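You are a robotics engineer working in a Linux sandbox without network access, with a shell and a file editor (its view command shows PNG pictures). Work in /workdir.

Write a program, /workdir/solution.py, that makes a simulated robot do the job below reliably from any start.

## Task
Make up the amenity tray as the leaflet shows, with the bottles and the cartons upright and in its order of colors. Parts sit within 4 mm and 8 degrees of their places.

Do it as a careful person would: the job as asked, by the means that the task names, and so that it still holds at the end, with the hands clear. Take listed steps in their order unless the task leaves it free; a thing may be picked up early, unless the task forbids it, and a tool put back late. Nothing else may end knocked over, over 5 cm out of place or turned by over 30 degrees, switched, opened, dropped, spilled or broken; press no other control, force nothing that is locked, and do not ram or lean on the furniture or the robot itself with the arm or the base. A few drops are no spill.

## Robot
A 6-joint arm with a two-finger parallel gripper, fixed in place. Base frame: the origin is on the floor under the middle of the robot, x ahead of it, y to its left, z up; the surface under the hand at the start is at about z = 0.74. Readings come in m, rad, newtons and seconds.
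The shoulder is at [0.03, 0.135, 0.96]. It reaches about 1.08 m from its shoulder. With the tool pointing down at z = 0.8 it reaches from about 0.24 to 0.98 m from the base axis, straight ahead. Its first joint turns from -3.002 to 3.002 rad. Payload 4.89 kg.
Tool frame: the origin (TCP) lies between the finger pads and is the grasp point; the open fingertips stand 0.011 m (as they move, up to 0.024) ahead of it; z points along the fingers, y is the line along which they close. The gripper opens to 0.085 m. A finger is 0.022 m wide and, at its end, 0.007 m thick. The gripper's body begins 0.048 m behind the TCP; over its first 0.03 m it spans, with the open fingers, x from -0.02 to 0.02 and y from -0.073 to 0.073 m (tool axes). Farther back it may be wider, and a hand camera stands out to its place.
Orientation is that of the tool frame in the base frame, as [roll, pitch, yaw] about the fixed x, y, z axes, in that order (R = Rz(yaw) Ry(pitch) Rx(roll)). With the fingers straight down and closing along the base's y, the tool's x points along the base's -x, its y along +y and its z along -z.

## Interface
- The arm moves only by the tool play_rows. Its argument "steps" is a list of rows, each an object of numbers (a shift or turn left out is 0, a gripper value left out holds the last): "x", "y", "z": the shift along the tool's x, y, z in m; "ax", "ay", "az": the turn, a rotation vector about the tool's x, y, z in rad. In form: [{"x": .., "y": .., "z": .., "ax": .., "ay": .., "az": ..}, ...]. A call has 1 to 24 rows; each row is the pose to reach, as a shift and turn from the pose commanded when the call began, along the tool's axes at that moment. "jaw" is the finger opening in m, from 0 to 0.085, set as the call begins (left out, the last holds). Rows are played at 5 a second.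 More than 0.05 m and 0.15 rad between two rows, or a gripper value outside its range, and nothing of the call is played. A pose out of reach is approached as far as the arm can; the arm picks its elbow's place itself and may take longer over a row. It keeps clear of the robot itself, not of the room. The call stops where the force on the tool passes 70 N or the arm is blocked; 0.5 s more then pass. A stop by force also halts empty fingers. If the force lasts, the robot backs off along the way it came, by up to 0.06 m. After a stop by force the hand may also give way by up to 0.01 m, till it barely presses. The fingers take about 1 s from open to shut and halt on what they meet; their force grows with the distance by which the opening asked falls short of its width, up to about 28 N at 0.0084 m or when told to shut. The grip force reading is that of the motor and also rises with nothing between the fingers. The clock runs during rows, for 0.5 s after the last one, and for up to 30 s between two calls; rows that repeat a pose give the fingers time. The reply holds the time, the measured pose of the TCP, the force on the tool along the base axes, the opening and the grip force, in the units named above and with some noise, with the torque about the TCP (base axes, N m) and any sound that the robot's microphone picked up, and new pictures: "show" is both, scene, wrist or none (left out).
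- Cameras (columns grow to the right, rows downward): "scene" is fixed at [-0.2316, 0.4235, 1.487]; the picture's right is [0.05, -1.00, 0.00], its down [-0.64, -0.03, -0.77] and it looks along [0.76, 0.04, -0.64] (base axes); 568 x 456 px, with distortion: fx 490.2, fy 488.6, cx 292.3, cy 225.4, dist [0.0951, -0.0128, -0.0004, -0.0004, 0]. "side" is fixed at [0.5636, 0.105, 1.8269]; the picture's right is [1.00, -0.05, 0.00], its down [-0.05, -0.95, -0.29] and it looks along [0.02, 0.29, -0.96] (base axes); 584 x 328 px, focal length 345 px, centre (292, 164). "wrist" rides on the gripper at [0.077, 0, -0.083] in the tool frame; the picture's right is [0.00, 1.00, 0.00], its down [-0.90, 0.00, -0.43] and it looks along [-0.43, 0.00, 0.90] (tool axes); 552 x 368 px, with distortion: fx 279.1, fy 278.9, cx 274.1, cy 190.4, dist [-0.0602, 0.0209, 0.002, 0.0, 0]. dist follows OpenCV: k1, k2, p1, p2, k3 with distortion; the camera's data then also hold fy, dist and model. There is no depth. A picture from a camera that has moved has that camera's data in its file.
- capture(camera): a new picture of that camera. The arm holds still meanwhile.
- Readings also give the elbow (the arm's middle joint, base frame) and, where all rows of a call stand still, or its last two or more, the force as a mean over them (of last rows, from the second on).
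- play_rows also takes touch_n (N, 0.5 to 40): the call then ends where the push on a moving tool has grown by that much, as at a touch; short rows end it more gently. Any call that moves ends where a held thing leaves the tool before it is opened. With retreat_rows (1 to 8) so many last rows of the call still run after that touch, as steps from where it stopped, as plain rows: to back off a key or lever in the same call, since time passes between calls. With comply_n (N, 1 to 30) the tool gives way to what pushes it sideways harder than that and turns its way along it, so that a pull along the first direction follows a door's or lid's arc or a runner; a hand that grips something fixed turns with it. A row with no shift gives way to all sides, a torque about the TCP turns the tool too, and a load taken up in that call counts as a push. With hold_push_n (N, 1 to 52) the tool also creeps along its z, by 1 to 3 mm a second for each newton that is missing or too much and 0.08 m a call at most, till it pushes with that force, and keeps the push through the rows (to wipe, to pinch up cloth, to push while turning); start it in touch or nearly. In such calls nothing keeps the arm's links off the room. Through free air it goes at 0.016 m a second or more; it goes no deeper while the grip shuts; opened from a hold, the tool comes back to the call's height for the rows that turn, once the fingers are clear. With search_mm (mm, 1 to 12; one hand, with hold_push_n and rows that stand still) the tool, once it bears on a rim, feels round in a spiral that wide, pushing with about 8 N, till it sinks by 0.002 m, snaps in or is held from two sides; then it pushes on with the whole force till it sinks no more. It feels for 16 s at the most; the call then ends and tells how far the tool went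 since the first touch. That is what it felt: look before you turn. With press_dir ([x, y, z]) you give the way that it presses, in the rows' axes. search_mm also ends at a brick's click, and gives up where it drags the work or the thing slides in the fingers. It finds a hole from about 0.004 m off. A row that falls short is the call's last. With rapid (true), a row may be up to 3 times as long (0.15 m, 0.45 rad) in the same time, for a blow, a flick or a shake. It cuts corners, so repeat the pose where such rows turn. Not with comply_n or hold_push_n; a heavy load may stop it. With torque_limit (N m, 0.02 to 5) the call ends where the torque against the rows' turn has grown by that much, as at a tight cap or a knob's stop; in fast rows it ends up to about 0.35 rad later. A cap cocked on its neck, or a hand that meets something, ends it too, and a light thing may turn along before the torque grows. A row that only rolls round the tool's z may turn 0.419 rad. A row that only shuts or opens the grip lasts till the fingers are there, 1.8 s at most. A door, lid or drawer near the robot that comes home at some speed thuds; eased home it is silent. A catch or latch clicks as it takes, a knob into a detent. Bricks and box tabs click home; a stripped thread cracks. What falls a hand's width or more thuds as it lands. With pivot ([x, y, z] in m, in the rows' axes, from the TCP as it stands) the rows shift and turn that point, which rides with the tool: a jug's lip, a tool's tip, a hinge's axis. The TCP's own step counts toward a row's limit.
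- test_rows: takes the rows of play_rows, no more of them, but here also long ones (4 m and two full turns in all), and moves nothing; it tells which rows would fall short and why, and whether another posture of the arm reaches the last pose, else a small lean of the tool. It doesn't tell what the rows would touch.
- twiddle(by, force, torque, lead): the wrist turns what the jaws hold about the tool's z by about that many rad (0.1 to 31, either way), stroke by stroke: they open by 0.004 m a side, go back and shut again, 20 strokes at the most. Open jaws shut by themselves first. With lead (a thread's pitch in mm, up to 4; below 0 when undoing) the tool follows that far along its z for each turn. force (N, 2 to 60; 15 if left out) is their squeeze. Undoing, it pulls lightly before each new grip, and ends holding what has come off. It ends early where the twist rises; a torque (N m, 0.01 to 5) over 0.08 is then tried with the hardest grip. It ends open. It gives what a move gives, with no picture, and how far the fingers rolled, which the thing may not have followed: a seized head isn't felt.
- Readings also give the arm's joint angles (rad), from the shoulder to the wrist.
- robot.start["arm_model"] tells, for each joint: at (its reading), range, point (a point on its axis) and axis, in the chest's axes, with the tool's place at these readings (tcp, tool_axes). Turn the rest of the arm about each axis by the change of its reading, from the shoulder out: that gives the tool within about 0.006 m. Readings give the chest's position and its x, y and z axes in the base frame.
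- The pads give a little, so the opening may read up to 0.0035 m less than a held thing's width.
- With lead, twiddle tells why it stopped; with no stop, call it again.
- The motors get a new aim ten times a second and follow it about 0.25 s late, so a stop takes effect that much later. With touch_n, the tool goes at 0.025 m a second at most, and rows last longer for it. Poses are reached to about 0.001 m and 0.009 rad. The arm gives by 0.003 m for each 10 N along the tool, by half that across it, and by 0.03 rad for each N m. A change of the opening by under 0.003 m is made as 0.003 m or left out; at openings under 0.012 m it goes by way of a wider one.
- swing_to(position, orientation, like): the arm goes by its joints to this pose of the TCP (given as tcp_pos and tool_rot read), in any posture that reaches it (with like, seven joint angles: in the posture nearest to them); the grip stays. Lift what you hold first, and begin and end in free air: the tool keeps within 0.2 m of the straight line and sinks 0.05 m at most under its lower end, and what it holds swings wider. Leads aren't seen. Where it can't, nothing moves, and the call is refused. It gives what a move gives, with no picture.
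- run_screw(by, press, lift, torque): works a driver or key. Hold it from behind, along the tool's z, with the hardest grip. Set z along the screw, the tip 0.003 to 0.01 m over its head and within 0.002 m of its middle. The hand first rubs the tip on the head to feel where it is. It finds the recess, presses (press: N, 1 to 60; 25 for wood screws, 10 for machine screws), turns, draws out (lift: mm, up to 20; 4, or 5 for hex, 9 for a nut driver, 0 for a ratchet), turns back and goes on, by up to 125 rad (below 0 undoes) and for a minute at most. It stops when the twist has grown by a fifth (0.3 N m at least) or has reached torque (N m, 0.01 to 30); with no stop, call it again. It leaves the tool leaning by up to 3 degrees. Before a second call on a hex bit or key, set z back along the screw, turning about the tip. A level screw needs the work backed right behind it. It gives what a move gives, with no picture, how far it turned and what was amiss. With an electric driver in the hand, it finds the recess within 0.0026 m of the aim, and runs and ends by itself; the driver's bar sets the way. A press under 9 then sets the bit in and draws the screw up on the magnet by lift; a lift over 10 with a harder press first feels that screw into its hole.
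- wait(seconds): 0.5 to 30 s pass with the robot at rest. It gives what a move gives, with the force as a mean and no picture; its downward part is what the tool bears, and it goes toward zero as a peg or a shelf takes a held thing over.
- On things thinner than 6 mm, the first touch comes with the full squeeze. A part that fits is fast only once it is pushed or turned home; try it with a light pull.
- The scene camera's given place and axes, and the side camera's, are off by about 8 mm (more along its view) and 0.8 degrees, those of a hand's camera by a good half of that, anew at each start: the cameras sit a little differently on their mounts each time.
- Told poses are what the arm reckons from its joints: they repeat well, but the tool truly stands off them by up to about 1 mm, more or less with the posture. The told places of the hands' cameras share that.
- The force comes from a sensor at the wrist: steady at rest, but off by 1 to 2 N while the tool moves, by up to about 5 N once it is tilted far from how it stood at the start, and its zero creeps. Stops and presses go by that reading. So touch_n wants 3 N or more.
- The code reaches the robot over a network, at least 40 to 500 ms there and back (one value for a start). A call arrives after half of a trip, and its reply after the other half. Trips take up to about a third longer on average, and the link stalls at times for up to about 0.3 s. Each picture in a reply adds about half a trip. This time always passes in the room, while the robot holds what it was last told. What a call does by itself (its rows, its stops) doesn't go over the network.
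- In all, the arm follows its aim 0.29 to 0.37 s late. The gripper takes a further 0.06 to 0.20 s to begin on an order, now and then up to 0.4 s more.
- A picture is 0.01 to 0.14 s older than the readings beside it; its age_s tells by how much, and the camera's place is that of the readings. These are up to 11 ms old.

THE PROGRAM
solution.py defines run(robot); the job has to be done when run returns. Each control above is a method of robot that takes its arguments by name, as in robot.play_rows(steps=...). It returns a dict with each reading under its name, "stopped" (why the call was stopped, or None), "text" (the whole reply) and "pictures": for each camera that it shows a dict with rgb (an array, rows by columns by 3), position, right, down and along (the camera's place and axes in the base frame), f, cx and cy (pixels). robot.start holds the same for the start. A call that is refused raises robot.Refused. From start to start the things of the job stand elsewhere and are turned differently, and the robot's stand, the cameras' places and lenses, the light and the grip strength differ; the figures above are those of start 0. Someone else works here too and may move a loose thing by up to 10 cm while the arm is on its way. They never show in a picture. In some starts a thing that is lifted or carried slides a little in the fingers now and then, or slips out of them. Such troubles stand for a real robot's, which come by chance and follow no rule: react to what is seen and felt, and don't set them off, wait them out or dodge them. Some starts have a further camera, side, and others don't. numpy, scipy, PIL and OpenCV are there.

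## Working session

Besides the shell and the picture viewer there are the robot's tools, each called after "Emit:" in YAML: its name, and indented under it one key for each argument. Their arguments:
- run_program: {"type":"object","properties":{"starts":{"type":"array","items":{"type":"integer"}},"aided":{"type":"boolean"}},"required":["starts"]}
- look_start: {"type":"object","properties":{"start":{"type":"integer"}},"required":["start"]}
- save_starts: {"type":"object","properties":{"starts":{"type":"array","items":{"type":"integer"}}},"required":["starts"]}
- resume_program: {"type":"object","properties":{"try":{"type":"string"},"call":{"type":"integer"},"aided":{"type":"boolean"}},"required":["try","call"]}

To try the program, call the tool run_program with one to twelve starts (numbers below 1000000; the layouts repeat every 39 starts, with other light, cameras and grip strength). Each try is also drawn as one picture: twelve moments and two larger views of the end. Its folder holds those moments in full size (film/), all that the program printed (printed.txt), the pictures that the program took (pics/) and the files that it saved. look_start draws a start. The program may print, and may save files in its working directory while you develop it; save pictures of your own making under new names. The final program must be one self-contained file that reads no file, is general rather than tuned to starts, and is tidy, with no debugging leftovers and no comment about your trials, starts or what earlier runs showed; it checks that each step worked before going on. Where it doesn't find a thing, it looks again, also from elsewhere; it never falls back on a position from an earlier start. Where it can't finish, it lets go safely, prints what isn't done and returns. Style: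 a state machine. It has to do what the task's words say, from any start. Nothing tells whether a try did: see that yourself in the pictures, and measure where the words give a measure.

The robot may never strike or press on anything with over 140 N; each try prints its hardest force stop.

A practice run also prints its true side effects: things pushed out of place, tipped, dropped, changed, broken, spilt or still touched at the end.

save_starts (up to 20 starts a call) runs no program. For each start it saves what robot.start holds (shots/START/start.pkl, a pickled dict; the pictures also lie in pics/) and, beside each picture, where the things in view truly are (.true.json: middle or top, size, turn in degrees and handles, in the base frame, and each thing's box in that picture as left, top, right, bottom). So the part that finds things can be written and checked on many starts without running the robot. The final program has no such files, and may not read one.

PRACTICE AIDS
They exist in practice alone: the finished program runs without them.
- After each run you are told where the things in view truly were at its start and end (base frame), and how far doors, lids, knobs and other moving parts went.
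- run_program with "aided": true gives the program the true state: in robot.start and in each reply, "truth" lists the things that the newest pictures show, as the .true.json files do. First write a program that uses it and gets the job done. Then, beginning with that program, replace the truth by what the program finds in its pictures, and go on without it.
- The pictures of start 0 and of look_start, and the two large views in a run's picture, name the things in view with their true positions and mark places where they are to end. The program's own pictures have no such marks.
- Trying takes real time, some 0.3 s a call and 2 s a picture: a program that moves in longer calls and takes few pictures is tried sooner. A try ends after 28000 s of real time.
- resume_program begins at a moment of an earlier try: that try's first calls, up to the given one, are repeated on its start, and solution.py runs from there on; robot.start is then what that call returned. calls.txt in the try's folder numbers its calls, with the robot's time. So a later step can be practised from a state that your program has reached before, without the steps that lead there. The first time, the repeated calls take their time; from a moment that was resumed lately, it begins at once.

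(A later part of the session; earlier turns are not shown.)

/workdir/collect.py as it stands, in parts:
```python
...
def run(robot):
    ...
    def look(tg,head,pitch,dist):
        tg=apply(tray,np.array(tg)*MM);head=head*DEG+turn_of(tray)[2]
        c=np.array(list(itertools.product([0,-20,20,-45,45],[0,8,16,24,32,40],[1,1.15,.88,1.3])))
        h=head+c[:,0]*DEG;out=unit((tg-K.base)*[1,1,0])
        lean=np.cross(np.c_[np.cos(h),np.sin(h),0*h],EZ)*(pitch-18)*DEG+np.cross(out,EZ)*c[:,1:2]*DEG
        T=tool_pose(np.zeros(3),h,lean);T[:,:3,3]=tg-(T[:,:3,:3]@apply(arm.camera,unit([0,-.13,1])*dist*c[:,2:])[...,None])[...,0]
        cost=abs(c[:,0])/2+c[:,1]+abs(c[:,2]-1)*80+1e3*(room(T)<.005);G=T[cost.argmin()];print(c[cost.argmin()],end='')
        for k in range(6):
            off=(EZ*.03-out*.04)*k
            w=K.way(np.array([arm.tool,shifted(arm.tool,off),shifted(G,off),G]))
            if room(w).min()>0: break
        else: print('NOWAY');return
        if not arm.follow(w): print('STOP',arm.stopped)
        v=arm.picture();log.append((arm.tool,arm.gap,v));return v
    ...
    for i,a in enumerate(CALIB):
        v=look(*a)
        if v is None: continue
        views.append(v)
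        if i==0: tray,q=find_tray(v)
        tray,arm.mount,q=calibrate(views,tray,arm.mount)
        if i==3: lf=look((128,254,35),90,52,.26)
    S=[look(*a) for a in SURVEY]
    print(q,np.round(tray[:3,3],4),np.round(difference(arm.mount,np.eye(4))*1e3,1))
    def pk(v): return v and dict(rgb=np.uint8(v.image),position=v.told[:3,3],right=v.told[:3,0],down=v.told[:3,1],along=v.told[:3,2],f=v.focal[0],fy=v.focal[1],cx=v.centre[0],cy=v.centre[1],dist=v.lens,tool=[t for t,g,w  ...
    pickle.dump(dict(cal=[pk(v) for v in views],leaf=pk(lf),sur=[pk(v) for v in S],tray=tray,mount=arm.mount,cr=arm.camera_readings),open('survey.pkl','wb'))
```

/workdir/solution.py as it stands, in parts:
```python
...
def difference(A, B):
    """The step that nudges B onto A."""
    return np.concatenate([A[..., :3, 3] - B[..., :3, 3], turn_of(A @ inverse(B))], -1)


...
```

View /workdir/v/a.png

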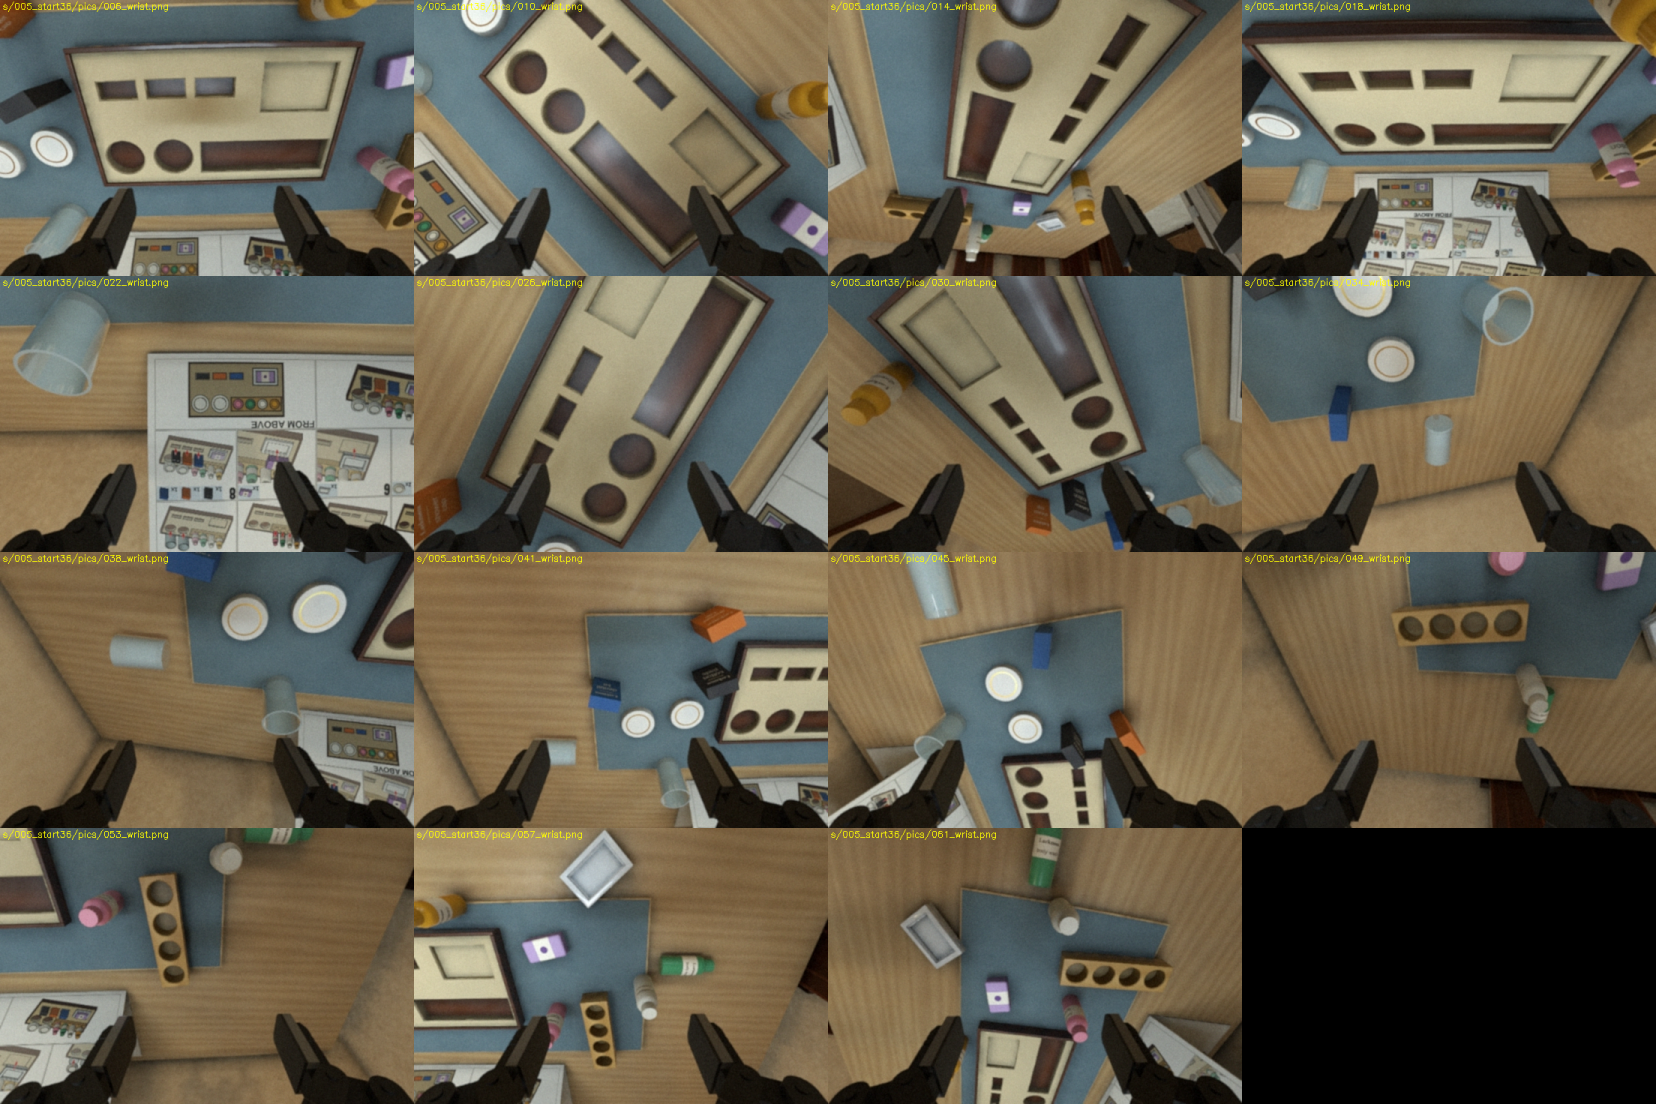

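```bash
cd /workdir
python3 - <<'E'
s=open('collect.py').read()
import re
s=re.sub(r"SURVEY=.*","SURVEY=[((340,60,20),0,20,.35),((370,90,20),90,10,.35),((350,-60,20),90,20,.33),((360,20,20),170,20,.33),((-350,60,20),180,20,.35),((-370,90,20),90,10,.35),((-350,-70,20),90,20,.33),((-370,0,20),10,20,.33)]",s)
s=s.replace(";print(c[cost.argmin()],end='')","").replace("print(q,np.round(tray[:3,3],4),np.round(difference(arm.mount,np.eye(4))*1e3,1))","print(round(q,2))")
open('collect.py','w').write(s)
E
cat src/*.py collect.py > solution.py
```

```text
(no output)
```

Emit:
run_program:
  starts: [1,3,5,6,13,15,18,19,21,27,28,29]
  aided: true

```text
start 1: the program ran to its end; ended at 79 s after 47 calls; force stops 0; side effects: none; picture: runs/006_start1/film.png
truly, at the start (base frame, m): bamboo bottle stand middle [0.51, 0.811, 0.766], turned -161.0 degrees; guest shampoo bottle middle [0.422, 0.651, 0.794], turned 90.0 degrees; guest conditioner bottle middle [0.301, 0.834, 0.756], turned 45.0 degrees; guest body wash bottle middle [0.399, 0.747, 0.794], turned 90.0 degrees; guest lotion bottle middle [0.355, 0.638, 0.794], turned -61.0 degrees; soap saucer middle [0.201, 0.641, 0.757], turned -118.0 degrees; wrapped soap middle [0.373, 0.564, 0.761], turned -45.0 degrees; frosted rinsing glass middle [0.865, 0.413, 0.79], turned -132.0 degrees; glass cover middle [0.766, 0.313, 0.756], turned 54.0 degrees; frosted rinsing glass middle [0.957, 0.281, 0.79], turned -66.0 degrees; glass cover middle [0.845, 0.258, 0.756], turned -45.0 degrees; dental kit carton middle [0.825, 0.185, 0.783], turned -10.0 degrees; shower cap carton middle [0.68, 0.228, 0.783], turned 40.0 degrees; cotton pad carton middle [0.742, 0.213, 0.783], turned -45.0 degrees
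truly, at the end (base frame, m): bamboo bottle stand middle [0.51, 0.811, 0.766], turned -161.0 degrees; guest shampoo bottle middle [0.422, 0.651, 0.794], turned 90.0 degrees; guest conditioner bottle middle [0.301, 0.834, 0.756], turned 45.0 degrees; guest body wash bottle middle [0.399, 0.747, 0.794], turned 90.0 degrees; guest lotion bottle middle [0.355, 0.638, 0.794], turned -61.0 degrees; soap saucer middle [0.201, 0.641, 0.757], turned -118.0 degrees; wrapped soap middle [0.373, 0.564, 0.761], turned -45.0 degrees; frosted rinsing glass middle [0.865, 0.413, 0.79], turned -132.0 degrees; glass cover middle [0.766, 0.313, 0.756], turned 54.0 degrees; frosted rinsing glass middle [0.957, 0.281, 0.79], turned -66.0 degrees; glass cover middle [0.845, 0.258, 0.756], turned -45.0 degrees; dental kit carton middle [0.825, 0.185, 0.783], turned -10.0 degrees; shower cap carton middle [0.68, 0.228, 0.783], turned 40.0 degrees; cotton pad carton middle [0.742, 0.213, 0.783], turned -45.0 degrees
0.87

start 3: the program ran to its end; ended at 70 s after 47 calls; force stops 0; side effects: none; picture: runs/006_start3/film.png
truly, at the start (base frame, m): bamboo bottle stand middle [0.443, 0.663, 0.766], turned -45.0 degrees; guest shampoo bottle middle [0.363, 0.569, 0.794], turned -41.0 degrees; guest conditioner bottle middle [0.271, 0.729, 0.756], turned -137.0 degrees; guest body wash bottle middle [0.394, 0.626, 0.794], turned 12.0 degrees; guest lotion bottle middle [0.435, 0.583, 0.794], turned -161.0 degrees; soap saucer middle [0.235, 0.557, 0.759], turned -98.0 degrees; wrapped soap middle [0.337, 0.458, 0.761], turned -45.0 degrees; frosted rinsing glass middle [0.816, 0.307, 0.79], turned 156.0 degrees; glass cover middle [0.754, 0.208, 0.756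], turned -31.0 degrees; frosted rinsing glass middle [0.959, 0.317, 0.766], turned 134.0 degrees; glass cover middle [0.797, 0.107, 0.756], turned 73.0 degrees; dental kit carton middle [0.76, 0.053, 0.783], turned -45.0 degrees; shower cap carton middle [0.602, 0.128, 0.783], turned -41.0 degrees; cotton pad carton middle [0.67, 0.128, 0.783], turned -64.0 degrees; amenity tray middle [0.551, 0.361, 0.762], turned -45.0 degrees; amenity board middle [0.569, 0.379, 0.745], turned -45.0 degrees
truly, at the end (base frame, m): bamboo bottle stand middle [0.443, 0.663, 0.766], turned -45.0 degrees; guest shampoo bottle middle [0.363, 0.569, 0.794], turned -41.0 degrees; guest conditioner bottle middle [0.271, 0.729, 0.756], turned -137.0 degrees; guest body wash bottle middle [0.394, 0.626, 0.794], turned 12.0 degrees; guest lotion bottle middle [0.435, 0.583, 0.794], turned -161.0 degrees; soap saucer middle [0.235, 0.557, 0.759], turned -98.0 degrees; wrapped soap middle [0.337, 0.458, 0.761], turned -45.0 degrees; frosted rinsing glass middle [0.816, 0.307, 0.79], turned 156.0 degrees; glass cover middle [0.754, 0.208, 0.756], turned -31.0 degrees; frosted rinsing glass middle [0.959, 0.317, 0.766], turned 134.0 degrees; glass cover middle [0.797, 0.107, 0.756], turned 73.0 degrees; dental kit carton middle [0.76, 0.053, 0.783], turned -45.0 degrees; shower cap carton middle [0.602, 0.128, 0.783], turned -41.0 degrees; cotton pad carton middle [0.67, 0.128, 0.783], turned -64.0 degrees
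0.72

start 5: the program ran to its end; ended at 72 s after 47 calls; force stops 0; side effects: none; picture: runs/006_start5/film.png
truly, at the start (base frame, m): bamboo bottle stand middle [0.346, 0.803, 0.766], turned 128.0 degrees; guest shampoo bottle middle [0.326, 0.608, 0.794], turned -127.0 degrees; guest conditioner bottle middle [0.32, 0.707, 0.794], turned -91.0 degrees; guest body wash bottle middle [0.209, 0.652, 0.794], turned 7.0 degrees; guest lotion bottle middle [0.327, 0.403, 0.794], turned -137.0 degrees; soap saucer middle [0.107, 0.57, 0.755], turned 32.0 degrees; wrapped soap middle [0.235, 0.519, 0.761], turned -64.0 degrees; frosted rinsing glass middle [0.781, 0.36, 0.79], turned 163.0 degrees; glass cover middle [0.646, 0.279, 0.756], turned -108.0 degrees; frosted rinsing glass middle [0.857, 0.262, 0.79], turned -180.0 degrees; glass cover middle [0.807, 0.176, 0.754], turned -17.0 degrees; dental kit carton middle [0.697, 0.14, 0.783], turned 130.0 degrees; shower cap carton middle [0.574, 0.198, 0.783], turned 50.0 degrees; cotton pad carton middle [0.636, 0.178, 0.783], turned -45.0 degrees; amenity tray middle [0.481, 0.432, 0.762], turned -45.0 degrees; amenity board middle [0.498, 0.449, 0.745], turned -45.0 degrees
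truly, at the end (base frame, m): bamboo bottle stand middle [0.346, 0.803, 0.766], turned 128.0 degrees; guest shampoo bottle middle [0.326, 0.608, 0.794], turned -127.0 degrees; guest conditioner bottle middle [0.32, 0.707, 0.794], turned -91.0 degrees; guest body wash bottle middle [0.209, 0.652, 0.794], turned 7.0 degrees; guest lotion bottle middle [0.327, 0.403, 0.794], turned -137.0 degrees; soap saucer middle [0.107, 0.57, 0.755], turned 32.0 degrees; wrapped soap middle [0.235, 0.519, 0.761], turned -64.0 degrees; frosted rinsing glass middle [0.781, 0.36, 0.79], turned 163.0 degrees; glass cover middle [0.646, 0.279, 0.756], turned -108.0 degrees; frosted rinsing glass middle [0.857, 0.262, 0.79], turned -180.0 degrees; glass cover middle [0.807, 0.176, 0.754], turned -17.0 degrees; dental kit carton middle [0.697, 0.14, 0.783], turned 130.0 degrees; shower cap carton middle [0.574, 0.198, 0.783], turned 50.0 degrees; cotton pad carton middle [0.636, 0.178, 0.783], turned -45.0 degrees
0.84

start 6: the program ran to its end; ended at 78 s after 47 calls; force stops 0; side effects: none; picture: runs/006_start6/film.png
truly, at the start (base frame, m): bamboo bottle stand middle [0.428, 0.822, 0.765], turned 148.0 degrees; guest shampoo bottle middle [0.348, 0.649, 0.794], turned 102.0 degrees; guest conditioner bottle middle [0.327, 0.796, 0.794], turned -140.0 degrees; guest body wash bottle middle [0.238, 0.715, 0.794], turned 164.0 degrees; guest lotion bottle middle [0.374, 0.701, 0.794], turned 67.0 degrees; soap saucer middle [0.192, 0.603, 0.759], turned 24.0 degrees; wrapped soap middle [0.308, 0.581, 0.761], turned 20.0 degrees; frosted rinsing glass middle [0.776, 0.366, 0.79], turned 28.0 degrees; glass cover middle [0.73, 0.292, 0.756], turned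 -30.0 degrees; frosted rinsing glass middle [0.89, 0.331, 0.79], turned -16.0 degrees; glass cover middle [0.805, 0.243, 0.756], turned 57.0 degrees; dental kit carton middle [0.761, 0.154, 0.783], turned -148.0 degrees; shower cap carton middle [0.537, 0.26, 0.783], turned 162.0 degrees; cotton pad carton middle [0.661, 0.227, 0.783], turned 172.0 degrees; amenity tray middle [0.516, 0.467, 0.762], turned -45.0 degrees; amenity board middle [0.534, 0.485, 0.745], turned -45.0 degrees
truly, at the end (base frame, m): bamboo bottle stand middle [0.428, 0.822, 0.765], turned 148.0 degrees; guest shampoo bottle middle [0.348, 0.649, 0.794], turned 102.0 degrees; guest conditioner bottle middle [0.327, 0.796, 0.794], turned -140.0 degrees; guest body wash bottle middle [0.238, 0.715, 0.794], turned 164.0 degrees; guest lotion bottle middle [0.374, 0.701, 0.794], turned 67.0 degrees; soap saucer middle [0.192, 0.603, 0.759], turned 24.0 degrees; wrapped soap middle [0.308, 0.581, 0.761], turned 20.0 degrees; frosted rinsing glass middle [0.776, 0.366, 0.79], turned 28.0 degrees; glass cover middle [0.73, 0.292, 0.756], turned -30.0 degrees; frosted rinsing glass middle [0.89, 0.331, 0.79], turned -16.0 degrees; glass cover middle [0.805, 0.243, 0.756], turned 57.0 degrees; dental kit carton middle [0.761, 0.154, 0.783], turned -148.0 degrees; shower cap carton middle [0.537, 0.26, 0.783], turned 162.0 degrees; cotton pad carton middle [0.661, 0.227, 0.783], turned 172.0 degrees
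0.88

start 13: the program ran to its end; ended at 80 s after 47 calls; force stops 0; side effects: none; picture: runs/006_start13/film.png
truly, at the start (base frame, m): bamboo bottle stand middle [0.408, 0.769, 0.766], turned -45.0 degrees; guest shampoo bottle middle [0.481, 0.315, 0.794], turned 168.0 degrees; guest conditioner bottle middle [0.322, 0.753, 0.794], turned -45.0 degrees; guest body wash bottle middle [0.252, 0.732, 0.794], turned -57.0 degrees; guest lotion bottle middle [0.354, 0.666, 0.794], turned 150.0 degrees; soap saucer middle [0.202, 0.665, 0.759], turned 23.0 degrees; wrapped soap middle [0.317, 0.603, 0.761], turned 93.0 degrees; frosted rinsing glass middle [0.783, 0.381, 0.79], turned 34.0 degrees; glass cover middle [0.704, 0.329, 0.756], turned -45.0 degrees; frosted rinsing glass middle [0.89, 0.297, 0.79], turned 175.0 degrees; glass cover middle [0.789, 0.266, 0.756], turned 159.0 degrees; dental kit carton middle [0.725, 0.159, 0.783], turned -45.0 degrees; shower cap carton middle [0.59, 0.216, 0.783], turned 70.0 degrees; cotton pad carton middle [0.623, 0.299, 0.783], turned -137.0 degrees
truly, at the end (base frame, m): bamboo bottle stand middle [0.408, 0.769, 0.766], turned -45.0 degrees; guest shampoo bottle middle [0.481, 0.315, 0.794], turned 168.0 degrees; guest conditioner bottle middle [0.322, 0.753, 0.794], turned -45.0 degrees; guest body wash bottle middle [0.252, 0.732, 0.794], turned -57.0 degrees; guest lotion bottle middle [0.354, 0.666, 0.794], turned 150.0 degrees; soap saucer middle [0.202, 0.665, 0.759], turned 23.0 degrees; wrapped soap middle [0.317, 0.603, 0.761], turned 93.0 degrees; frosted rinsing glass middle [0.783, 0.381, 0.79], turned 34.0 degrees; glass cover middle [0.704, 0.329, 0.756],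 turned -45.0 degrees; frosted rinsing glass middle [0.89, 0.297, 0.79], turned 175.0 degrees; glass cover middle [0.789, 0.266, 0.756], turned 159.0 degrees; dental kit carton middle [0.725, 0.159, 0.783], turned -45.0 degrees; shower cap carton middle [0.59, 0.216, 0.783], turned 70.0 degrees; cotton pad carton middle [0.623, 0.299, 0.783], turned -137.0 degrees
0.76

start 15: the program ran to its end; ended at 70 s after 47 calls; force stops 0; side effects: none; picture: runs/006_start15/film.png
truly, at the start (base frame, m): bamboo bottle stand middle [0.424, 0.728, 0.766], turned -79.0 degrees; guest shampoo bottle middle [0.392, 0.602, 0.794], turned 153.0 degrees; guest conditioner bottle middle [0.357, 0.647, 0.794], turned -45.0 degrees; guest body wash bottle middle [0.328, 0.561, 0.794], turned -66.0 degrees; guest lotion bottle middle [0.419, 0.54, 0.794], turned -121.0 degrees; soap saucer middle [0.223, 0.532, 0.759], turned -36.0 degrees; wrapped soap middle [0.311, 0.461, 0.761], turned -14.0 degrees; frosted rinsing glass middle [0.806, 0.29, 0.79], turned -45.0 degrees; glass cover middle [0.739, 0.223, 0.756], turned -45.0 degrees; frosted rinsing glass middle [0.978, 0.191, 0.785], turned -8.0 degrees; glass cover middle [0.843, 0.212, 0.756], turned 145.0 degrees; dental kit carton middle [0.786, 0.086, 0.783], turned 97.0 degrees; shower cap carton middle [0.616, 0.139, 0.783], turned -152.0 degrees; cotton pad carton middle [0.706, 0.107, 0.783], turned -45.0 degrees; amenity tray middle [0.552, 0.361, 0.762], turned -45.0 degrees; amenity board middle [0.569, 0.378, 0.745], turned -45.0 degrees
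truly, at the end (base frame, m): bamboo bottle stand middle [0.424, 0.728, 0.766], turned -79.0 degrees; guest shampoo bottle middle [0.392, 0.602, 0.794], turned 153.0 degrees; guest conditioner bottle middle [0.357, 0.647, 0.794], turned -45.0 degrees; guest body wash bottle middle [0.328, 0.561, 0.794], turned -66.0 degrees; guest lotion bottle middle [0.419, 0.54, 0.794], turned -121.0 degrees; soap saucer middle [0.223, 0.532, 0.759], turned -36.0 degrees; wrapped soap middle [0.311, 0.461, 0.761], turned -14.0 degrees; frosted rinsing glass middle [0.806, 0.29, 0.79], turned -45.0 degrees; glass cover middle [0.739, 0.223, 0.756], turned -45.0 degrees; frosted rinsing glass middle [0.978, 0.191, 0.785], turned -8.0 degrees; glass cover middle [0.843, 0.212, 0.756], turned 145.0 degrees; dental kit carton middle [0.786, 0.086, 0.783], turned 97.0 degrees; shower cap carton middle [0.616, 0.139, 0.783], turned -152.0 degrees; cotton pad carton middle [0.706, 0.107, 0.783], turned -45.0 degrees
0.9

start 18: the program ran to its end; ended at 85 s after 47 calls; force stops 0; side effects: none; picture: runs/006_start18/film.png
truly, at the start (base frame, m): bamboo bottle stand middle [0.373, 0.733, 0.766], turned -45.0 degrees; guest shampoo bottle middle [0.351, 0.669, 0.794], turned -100.0 degrees; guest conditioner bottle middle [0.404, 0.867, 0.756], turned 134.0 degrees; guest body wash bottle middle [0.188, 0.797, 0.756], turned 45.0 degrees; guest lotion bottle middle [0.281, 0.64, 0.794], turned 84.0 degrees; soap saucer middle [0.154, 0.598, 0.759], turned 105.0 degrees; wrapped soap middle [0.249, 0.542, 0.761], turned 103.0 degrees; frosted rinsing glass middle [0.762, 0.323, 0.79], turned 111.0 degrees; glass cover middle [0.644, 0.264, 0.756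], turned 97.0 degrees; frosted rinsing glass middle [0.857, 0.276, 0.79], turned -174.0 degrees; glass cover middle [0.792, 0.212, 0.756], turned 131.0 degrees; dental kit carton middle [0.696, 0.088, 0.783], turned -13.0 degrees; shower cap carton middle [0.559, 0.191, 0.783], turned -140.0 degrees; cotton pad carton middle [0.59, 0.15, 0.783], turned 44.0 degrees
truly, at the end (base frame, m): bamboo bottle stand middle [0.373, 0.733, 0.766], turned -45.0 degrees; guest shampoo bottle middle [0.351, 0.669, 0.794], turned -100.0 degrees; guest conditioner bottle middle [0.404, 0.867, 0.756], turned 134.0 degrees; guest body wash bottle middle [0.188, 0.797, 0.756], turned 45.0 degrees; guest lotion bottle middle [0.281, 0.64, 0.794], turned 84.0 degrees; soap saucer middle [0.154, 0.598, 0.759], turned 105.0 degrees; wrapped soap middle [0.249, 0.542, 0.761], turned 103.0 degrees; frosted rinsing glass middle [0.762, 0.323, 0.79], turned 111.0 degrees; glass cover middle [0.644, 0.264, 0.756], turned 97.0 degrees; frosted rinsing glass middle [0.857, 0.276, 0.79], turned -174.0 degrees; glass cover middle [0.792, 0.212, 0.756], turned 131.0 degrees; dental kit carton middle [0.696, 0.088, 0.783], turned -13.0 degrees; shower cap carton middle [0.559, 0.191, 0.783], turned -140.0 degrees; cotton pad carton middle [0.59, 0.15, 0.783], turned 44.0 degrees
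0.91

start 19: the program ran to its end; ended at 80 s after 47 calls; force stops 0; side effects: none; picture: runs/006_start19/film.png
truly, at the start (base frame, m): bamboo bottle stand middle [0.457, 0.801, 0.765], turned 111.0 degrees; guest shampoo bottle middle [0.382, 0.594, 0.794], turned -45.0 degrees; guest conditioner bottle middle [0.276, 0.683, 0.794], turned 92.0 degrees; guest body wash bottle middle [0.281, 0.807, 0.756], turned -135.0 degrees; guest lotion bottle middle [0.431, 0.643, 0.794], turned -45.0 degrees; soap saucer middle [0.203, 0.576, 0.757], turned 141.0 degrees; wrapped soap middle [0.327, 0.517, 0.761], turned 148.0 degrees; frosted rinsing glass middle [0.857, 0.341, 0.79], turned 171.0 degrees; glass cover middle [0.772, 0.272, 0.756], turned -79.0 degrees; frosted rinsing glass middle [0.923, 0.276, 0.79], turned -20.0 degrees; glass cover middle [0.82, 0.173, 0.756], turned -58.0 degrees; dental kit carton middle [0.824, 0.046, 0.762], turned -40.0 degrees; shower cap carton middle [0.646, 0.243, 0.783], turned -170.0 degrees; cotton pad carton middle [0.647, 0.152, 0.783], turned 43.0 degrees; amenity tray middle [0.552, 0.431, 0.762], turned -45.0 degrees; amenity board middle [0.569, 0.449, 0.745], turned -45.0 degrees
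truly, at the end (base frame, m): bamboo bottle stand middle [0.457, 0.801, 0.765], turned 111.0 degrees; guest shampoo bottle middle [0.382, 0.594, 0.794], turned -45.0 degrees; guest conditioner bottle middle [0.276, 0.683, 0.794], turned 92.0 degrees; guest body wash bottle middle [0.281, 0.807, 0.756], turned -135.0 degrees; guest lotion bottle middle [0.431, 0.643, 0.794], turned -45.0 degrees; soap saucer middle [0.203, 0.576, 0.757], turned 141.0 degrees; wrapped soap middle [0.327, 0.517, 0.761], turned 148.0 degrees; frosted rinsing glass middle [0.857, 0.341, 0.79], turned 171.0 degrees; glass cover middle [0.772, 0.272, 0.756], turned -79.0 degrees; frosted rinsing glass middle [0.923, 0.276, 0.79], turned -20.0 degrees; glass cover middle [0.82, 0.173, 0.756], turned -58.0 degrees; dental kit carton middle [0.824, 0.046, 0.762], turned -40.0 degrees; shower cap carton middle [0.646, 0.243, 0.783], turned -170.0 degrees; cotton pad carton middle [0.647, 0.152, 0.783], turned 43.0 degrees
0.84

start 21: the program ran to its end; ended at 76 s after 47 calls; force stops 0; side effects: none; picture: runs/006_start21/film.png
truly, at the start (base frame, m): bamboo bottle stand middle [0.462, 0.75, 0.766], turned 167.0 degrees; guest shampoo bottle middle [0.417, 0.559, 0.794], turned -45.0 degrees; guest conditioner bottle middle [0.371, 0.683, 0.794], turned 83.0 degrees; guest body wash bottle middle [0.315, 0.655, 0.794], turned -68.0 degrees; guest lotion bottle middle [0.455, 0.62, 0.794], turned -136.0 degrees; soap saucer middle [0.228, 0.581, 0.759], turned -104.0 degrees; wrapped soap middle [0.342, 0.495, 0.761], turned -158.0 degrees; frosted rinsing glass middle [0.86, 0.352, 0.79], turned 168.0 degrees; glass cover middle [0.77, 0.207, 0.756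], turned 54.0 degrees; frosted rinsing glass middle [0.909, 0.235, 0.79], turned -43.0 degrees; glass cover middle [0.886, 0.123, 0.755], turned -169.0 degrees; dental kit carton middle [0.855, 0.029, 0.75], turned 69.0 degrees; shower cap carton middle [0.678, 0.122, 0.783], turned -42.0 degrees; cotton pad carton middle [0.644, 0.179, 0.783], turned 31.0 degrees; amenity tray middle [0.587, 0.396, 0.762], turned -45.0 degrees; amenity board middle [0.605, 0.414, 0.745], turned -45.0 degrees
truly, at the end (base frame, m): bamboo bottle stand middle [0.462, 0.75, 0.766], turned 167.0 degrees; guest shampoo bottle middle [0.417, 0.559, 0.794], turned -45.0 degrees; guest conditioner bottle middle [0.371, 0.683, 0.794], turned 83.0 degrees; guest body wash bottle middle [0.315, 0.655, 0.794], turned -68.0 degrees; guest lotion bottle middle [0.455, 0.62, 0.794], turned -136.0 degrees; soap saucer middle [0.228, 0.581, 0.759], turned -104.0 degrees; wrapped soap middle [0.342, 0.495, 0.761], turned -158.0 degrees; frosted rinsing glass middle [0.86, 0.352, 0.79], turned 168.0 degrees; glass cover middle [0.77, 0.207, 0.756], turned 54.0 degrees; frosted rinsing glass middle [0.909, 0.235, 0.79], turned -43.0 degrees; glass cover middle [0.886, 0.123, 0.755], turned -169.0 degrees; dental kit carton middle [0.855, 0.029, 0.75], turned 69.0 degrees; shower cap carton middle [0.678, 0.122, 0.783], turned -42.0 degrees; cotton pad carton middle [0.644, 0.179, 0.783], turned 31.0 degrees
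0.78

start 27: the program ran to its end; ended at 74 s after 47 calls; force stops 0; side effects: none; picture: runs/006_start27/film.png
truly, at the start (base frame, m): bamboo bottle stand middle [0.309, 0.934, 0.766], turned 166.0 degrees; guest shampoo bottle middle [0.24, 0.556, 0.794], turned -148.0 degrees; guest conditioner bottle middle [0.275, 0.807, 0.794], turned 58.0 degrees; guest body wash bottle middle [0.157, 0.802, 0.794], turned -10.0 degrees; guest lotion bottle middle [0.379, 0.824, 0.794], turned -85.0 degrees; soap saucer middle [0.078, 0.686, 0.756], turned 34.0 degrees; wrapped soap middle [0.198, 0.601, 0.761], turned 33.0 degrees; frosted rinsing glass middle [0.7, 0.467, 0.79], turned -45.0 degrees; glass cover middle [0.646, 0.397, 0.756], turned 105.0 degrees; frosted rinsing glass middle [0.896, 0.445, 0.766], turned 128.0 degrees; glass cover middle [0.697, 0.288, 0.756], turned -7.0 degrees; dental kit carton middle [0.654, 0.23, 0.783], turned -45.0 degrees; shower cap carton middle [0.569, 0.337, 0.783], turned -40.0 degrees; cotton pad carton middle [0.537, 0.289, 0.783], turned 17.0 degrees; amenity tray middle [0.445, 0.537, 0.762], turned -45.0 degrees; amenity board middle [0.463, 0.555, 0.745], turned -45.0 degrees
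truly, at the end (base frame, m): bamboo bottle stand middle [0.309, 0.934, 0.766], turned 166.0 degrees; guest shampoo bottle middle [0.24, 0.556, 0.794], turned -148.0 degrees; guest conditioner bottle middle [0.275, 0.807, 0.794], turned 58.0 degrees; guest body wash bottle middle [0.157, 0.802, 0.794], turned -10.0 degrees; guest lotion bottle middle [0.379, 0.824, 0.794], turned -85.0 degrees; soap saucer middle [0.078, 0.686, 0.756], turned 34.0 degrees; wrapped soap middle [0.198, 0.601, 0.761], turned 33.0 degrees; frosted rinsing glass middle [0.7, 0.467, 0.79], turned -45.0 degrees; glass cover middle [0.646, 0.397, 0.756], turned 105.0 degrees; frosted rinsing glass middle [0.896, 0.445, 0.766], turned 128.0 degrees; glass cover middle [0.697, 0.288, 0.756], turned -7.0 degrees; dental kit carton middle [0.654, 0.23, 0.783], turned -45.0 degrees; shower cap carton middle [0.569, 0.337, 0.783], turned -40.0 degrees; cotton pad carton middle [0.537, 0.289, 0.783], turned 17.0 degrees
0.72

start 28: the program ran to its end; ended at 76 s after 47 calls; force stops 0; side effects: none; picture: runs/006_start28/film.png
truly, at the start (base frame, m): bamboo bottle stand middle [0.395, 0.777, 0.766], turned 50.0 degrees; guest shampoo bottle middle [0.316, 0.562, 0.794], turned -176.0 degrees; guest conditioner bottle middle [0.284, 0.687, 0.794], turned -167.0 degrees; guest body wash bottle middle [0.185, 0.692, 0.794], turned -167.0 degrees; guest lotion bottle middle [0.245, 0.545, 0.794], turned -78.0 degrees; soap saucer middle [0.117, 0.615, 0.759], turned -148.0 degrees; wrapped soap middle [0.263, 0.461, 0.761], turned 140.0 degrees; frosted rinsing glass middle [0.767, 0.328, 0.79], turned 35.0 degrees; glass cover middle [0.668, 0.293, 0.756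], turned -45.0 degrees; frosted rinsing glass middle [0.887, 0.317, 0.785], turned -58.0 degrees; glass cover middle [0.739, 0.223, 0.756], turned -45.0 degrees; dental kit carton middle [0.799, 0.242, 0.783], turned -47.0 degrees; shower cap carton middle [0.641, 0.209, 0.783], turned -87.0 degrees; cotton pad carton middle [0.6, 0.156, 0.783], turned -59.0 degrees; amenity tray middle [0.481, 0.431, 0.762], turned -45.0 degrees
truly, at the end (base frame, m): bamboo bottle stand middle [0.395, 0.777, 0.766], turned 50.0 degrees; guest shampoo bottle middle [0.316, 0.562, 0.794], turned -176.0 degrees; guest conditioner bottle middle [0.284, 0.687, 0.794], turned -167.0 degrees; guest body wash bottle middle [0.185, 0.692, 0.794], turned -167.0 degrees; guest lotion bottle middle [0.245, 0.545, 0.794], turned -78.0 degrees; soap saucer middle [0.117, 0.615, 0.759], turned -148.0 degrees; wrapped soap middle [0.263, 0.461, 0.761], turned 140.0 degrees; frosted rinsing glass middle [0.767, 0.328, 0.79], turned 35.0 degrees; glass cover middle [0.668, 0.293, 0.756], turned -45.0 degrees; frosted rinsing glass middle [0.887, 0.317, 0.785], turned -58.0 degrees; glass cover middle [0.739, 0.223, 0.756], turned -45.0 degrees; dental kit carton middle [0.799, 0.242, 0.783], turned -47.0 degrees; shower cap carton middle [0.641, 0.209, 0.783], turned -87.0 degrees; cotton pad carton middle [0.6, 0.156, 0.783], turned -59.0 degrees
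0.83

start 29: the program ran to its end; ended at 72 s after 47 calls; force stops 0; side effects: none; picture: runs/006_start29/film.png
truly, at the start (base frame, m): bamboo bottle stand middle [0.302, 0.804, 0.766], turned -45.0 degrees; guest shampoo bottle middle [0.24, 0.665, 0.794], turned -45.0 degrees; guest conditioner bottle middle [0.216, 0.788, 0.794], turned -45.0 degrees; guest body wash bottle middle [0.094, 0.835, 0.756], turned 44.0 degrees; guest lotion bottle middle [0.268, 0.738, 0.794], turned 127.0 degrees; soap saucer middle [0.059, 0.703, 0.759], turned -29.0 degrees; wrapped soap middle [0.202, 0.626, 0.761], turned 125.0 degrees; frosted rinsing glass middle [0.665, 0.431, 0.79], turned -45.0 degrees; glass cover middle [0.503, 0.22, 0.756], turned 36.0 degrees; frosted rinsing glass middle [0.709, 0.365, 0.79], turned -61.0 degrees; glass cover middle [0.731, 0.252, 0.755], turned 26.0 degrees; dental kit carton middle [0.659, 0.286, 0.783], turned 35.0 degrees; shower cap carton middle [0.584, 0.344, 0.783], turned 78.0 degrees; cotton pad carton middle [0.573, 0.267, 0.783], turned 20.0 degrees; amenity tray middle [0.41, 0.502, 0.762], turned -45.0 degrees; amenity board middle [0.428, 0.52, 0.745], turned -45.0 degrees
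truly, at the end (base frame, m): bamboo bottle stand middle [0.302, 0.804, 0.766], turned -45.0 degrees; guest shampoo bottle middle [0.24, 0.665, 0.794], turned -45.0 degrees; guest conditioner bottle middle [0.216, 0.788, 0.794], turned -45.0 degrees; guest body wash bottle middle [0.094, 0.835, 0.756], turned 44.0 degrees; guest lotion bottle middle [0.268, 0.738, 0.794], turned 127.0 degrees; soap saucer middle [0.059, 0.703, 0.759], turned -29.0 degrees; wrapped soap middle [0.202, 0.626, 0.761], turned 125.0 degrees; frosted rinsing glass middle [0.665, 0.431, 0.79], turned -45.0 degrees; glass cover middle [0.503, 0.22, 0.756], turned 36.0 degrees; frosted rinsing glass middle [0.709, 0.365, 0.79], turned -61.0 degrees; glass cover middle [0.731, 0.252, 0.755], turned 26.0 degrees; dental kit carton middle [0.659, 0.286, 0.783], turned 35.0 degrees; shower cap carton middle [0.584, 0.344, 0.783], turned 78.0 degrees; cotton pad carton middle [0.573, 0.267, 0.783], turned 20.0 degrees
0.83
```

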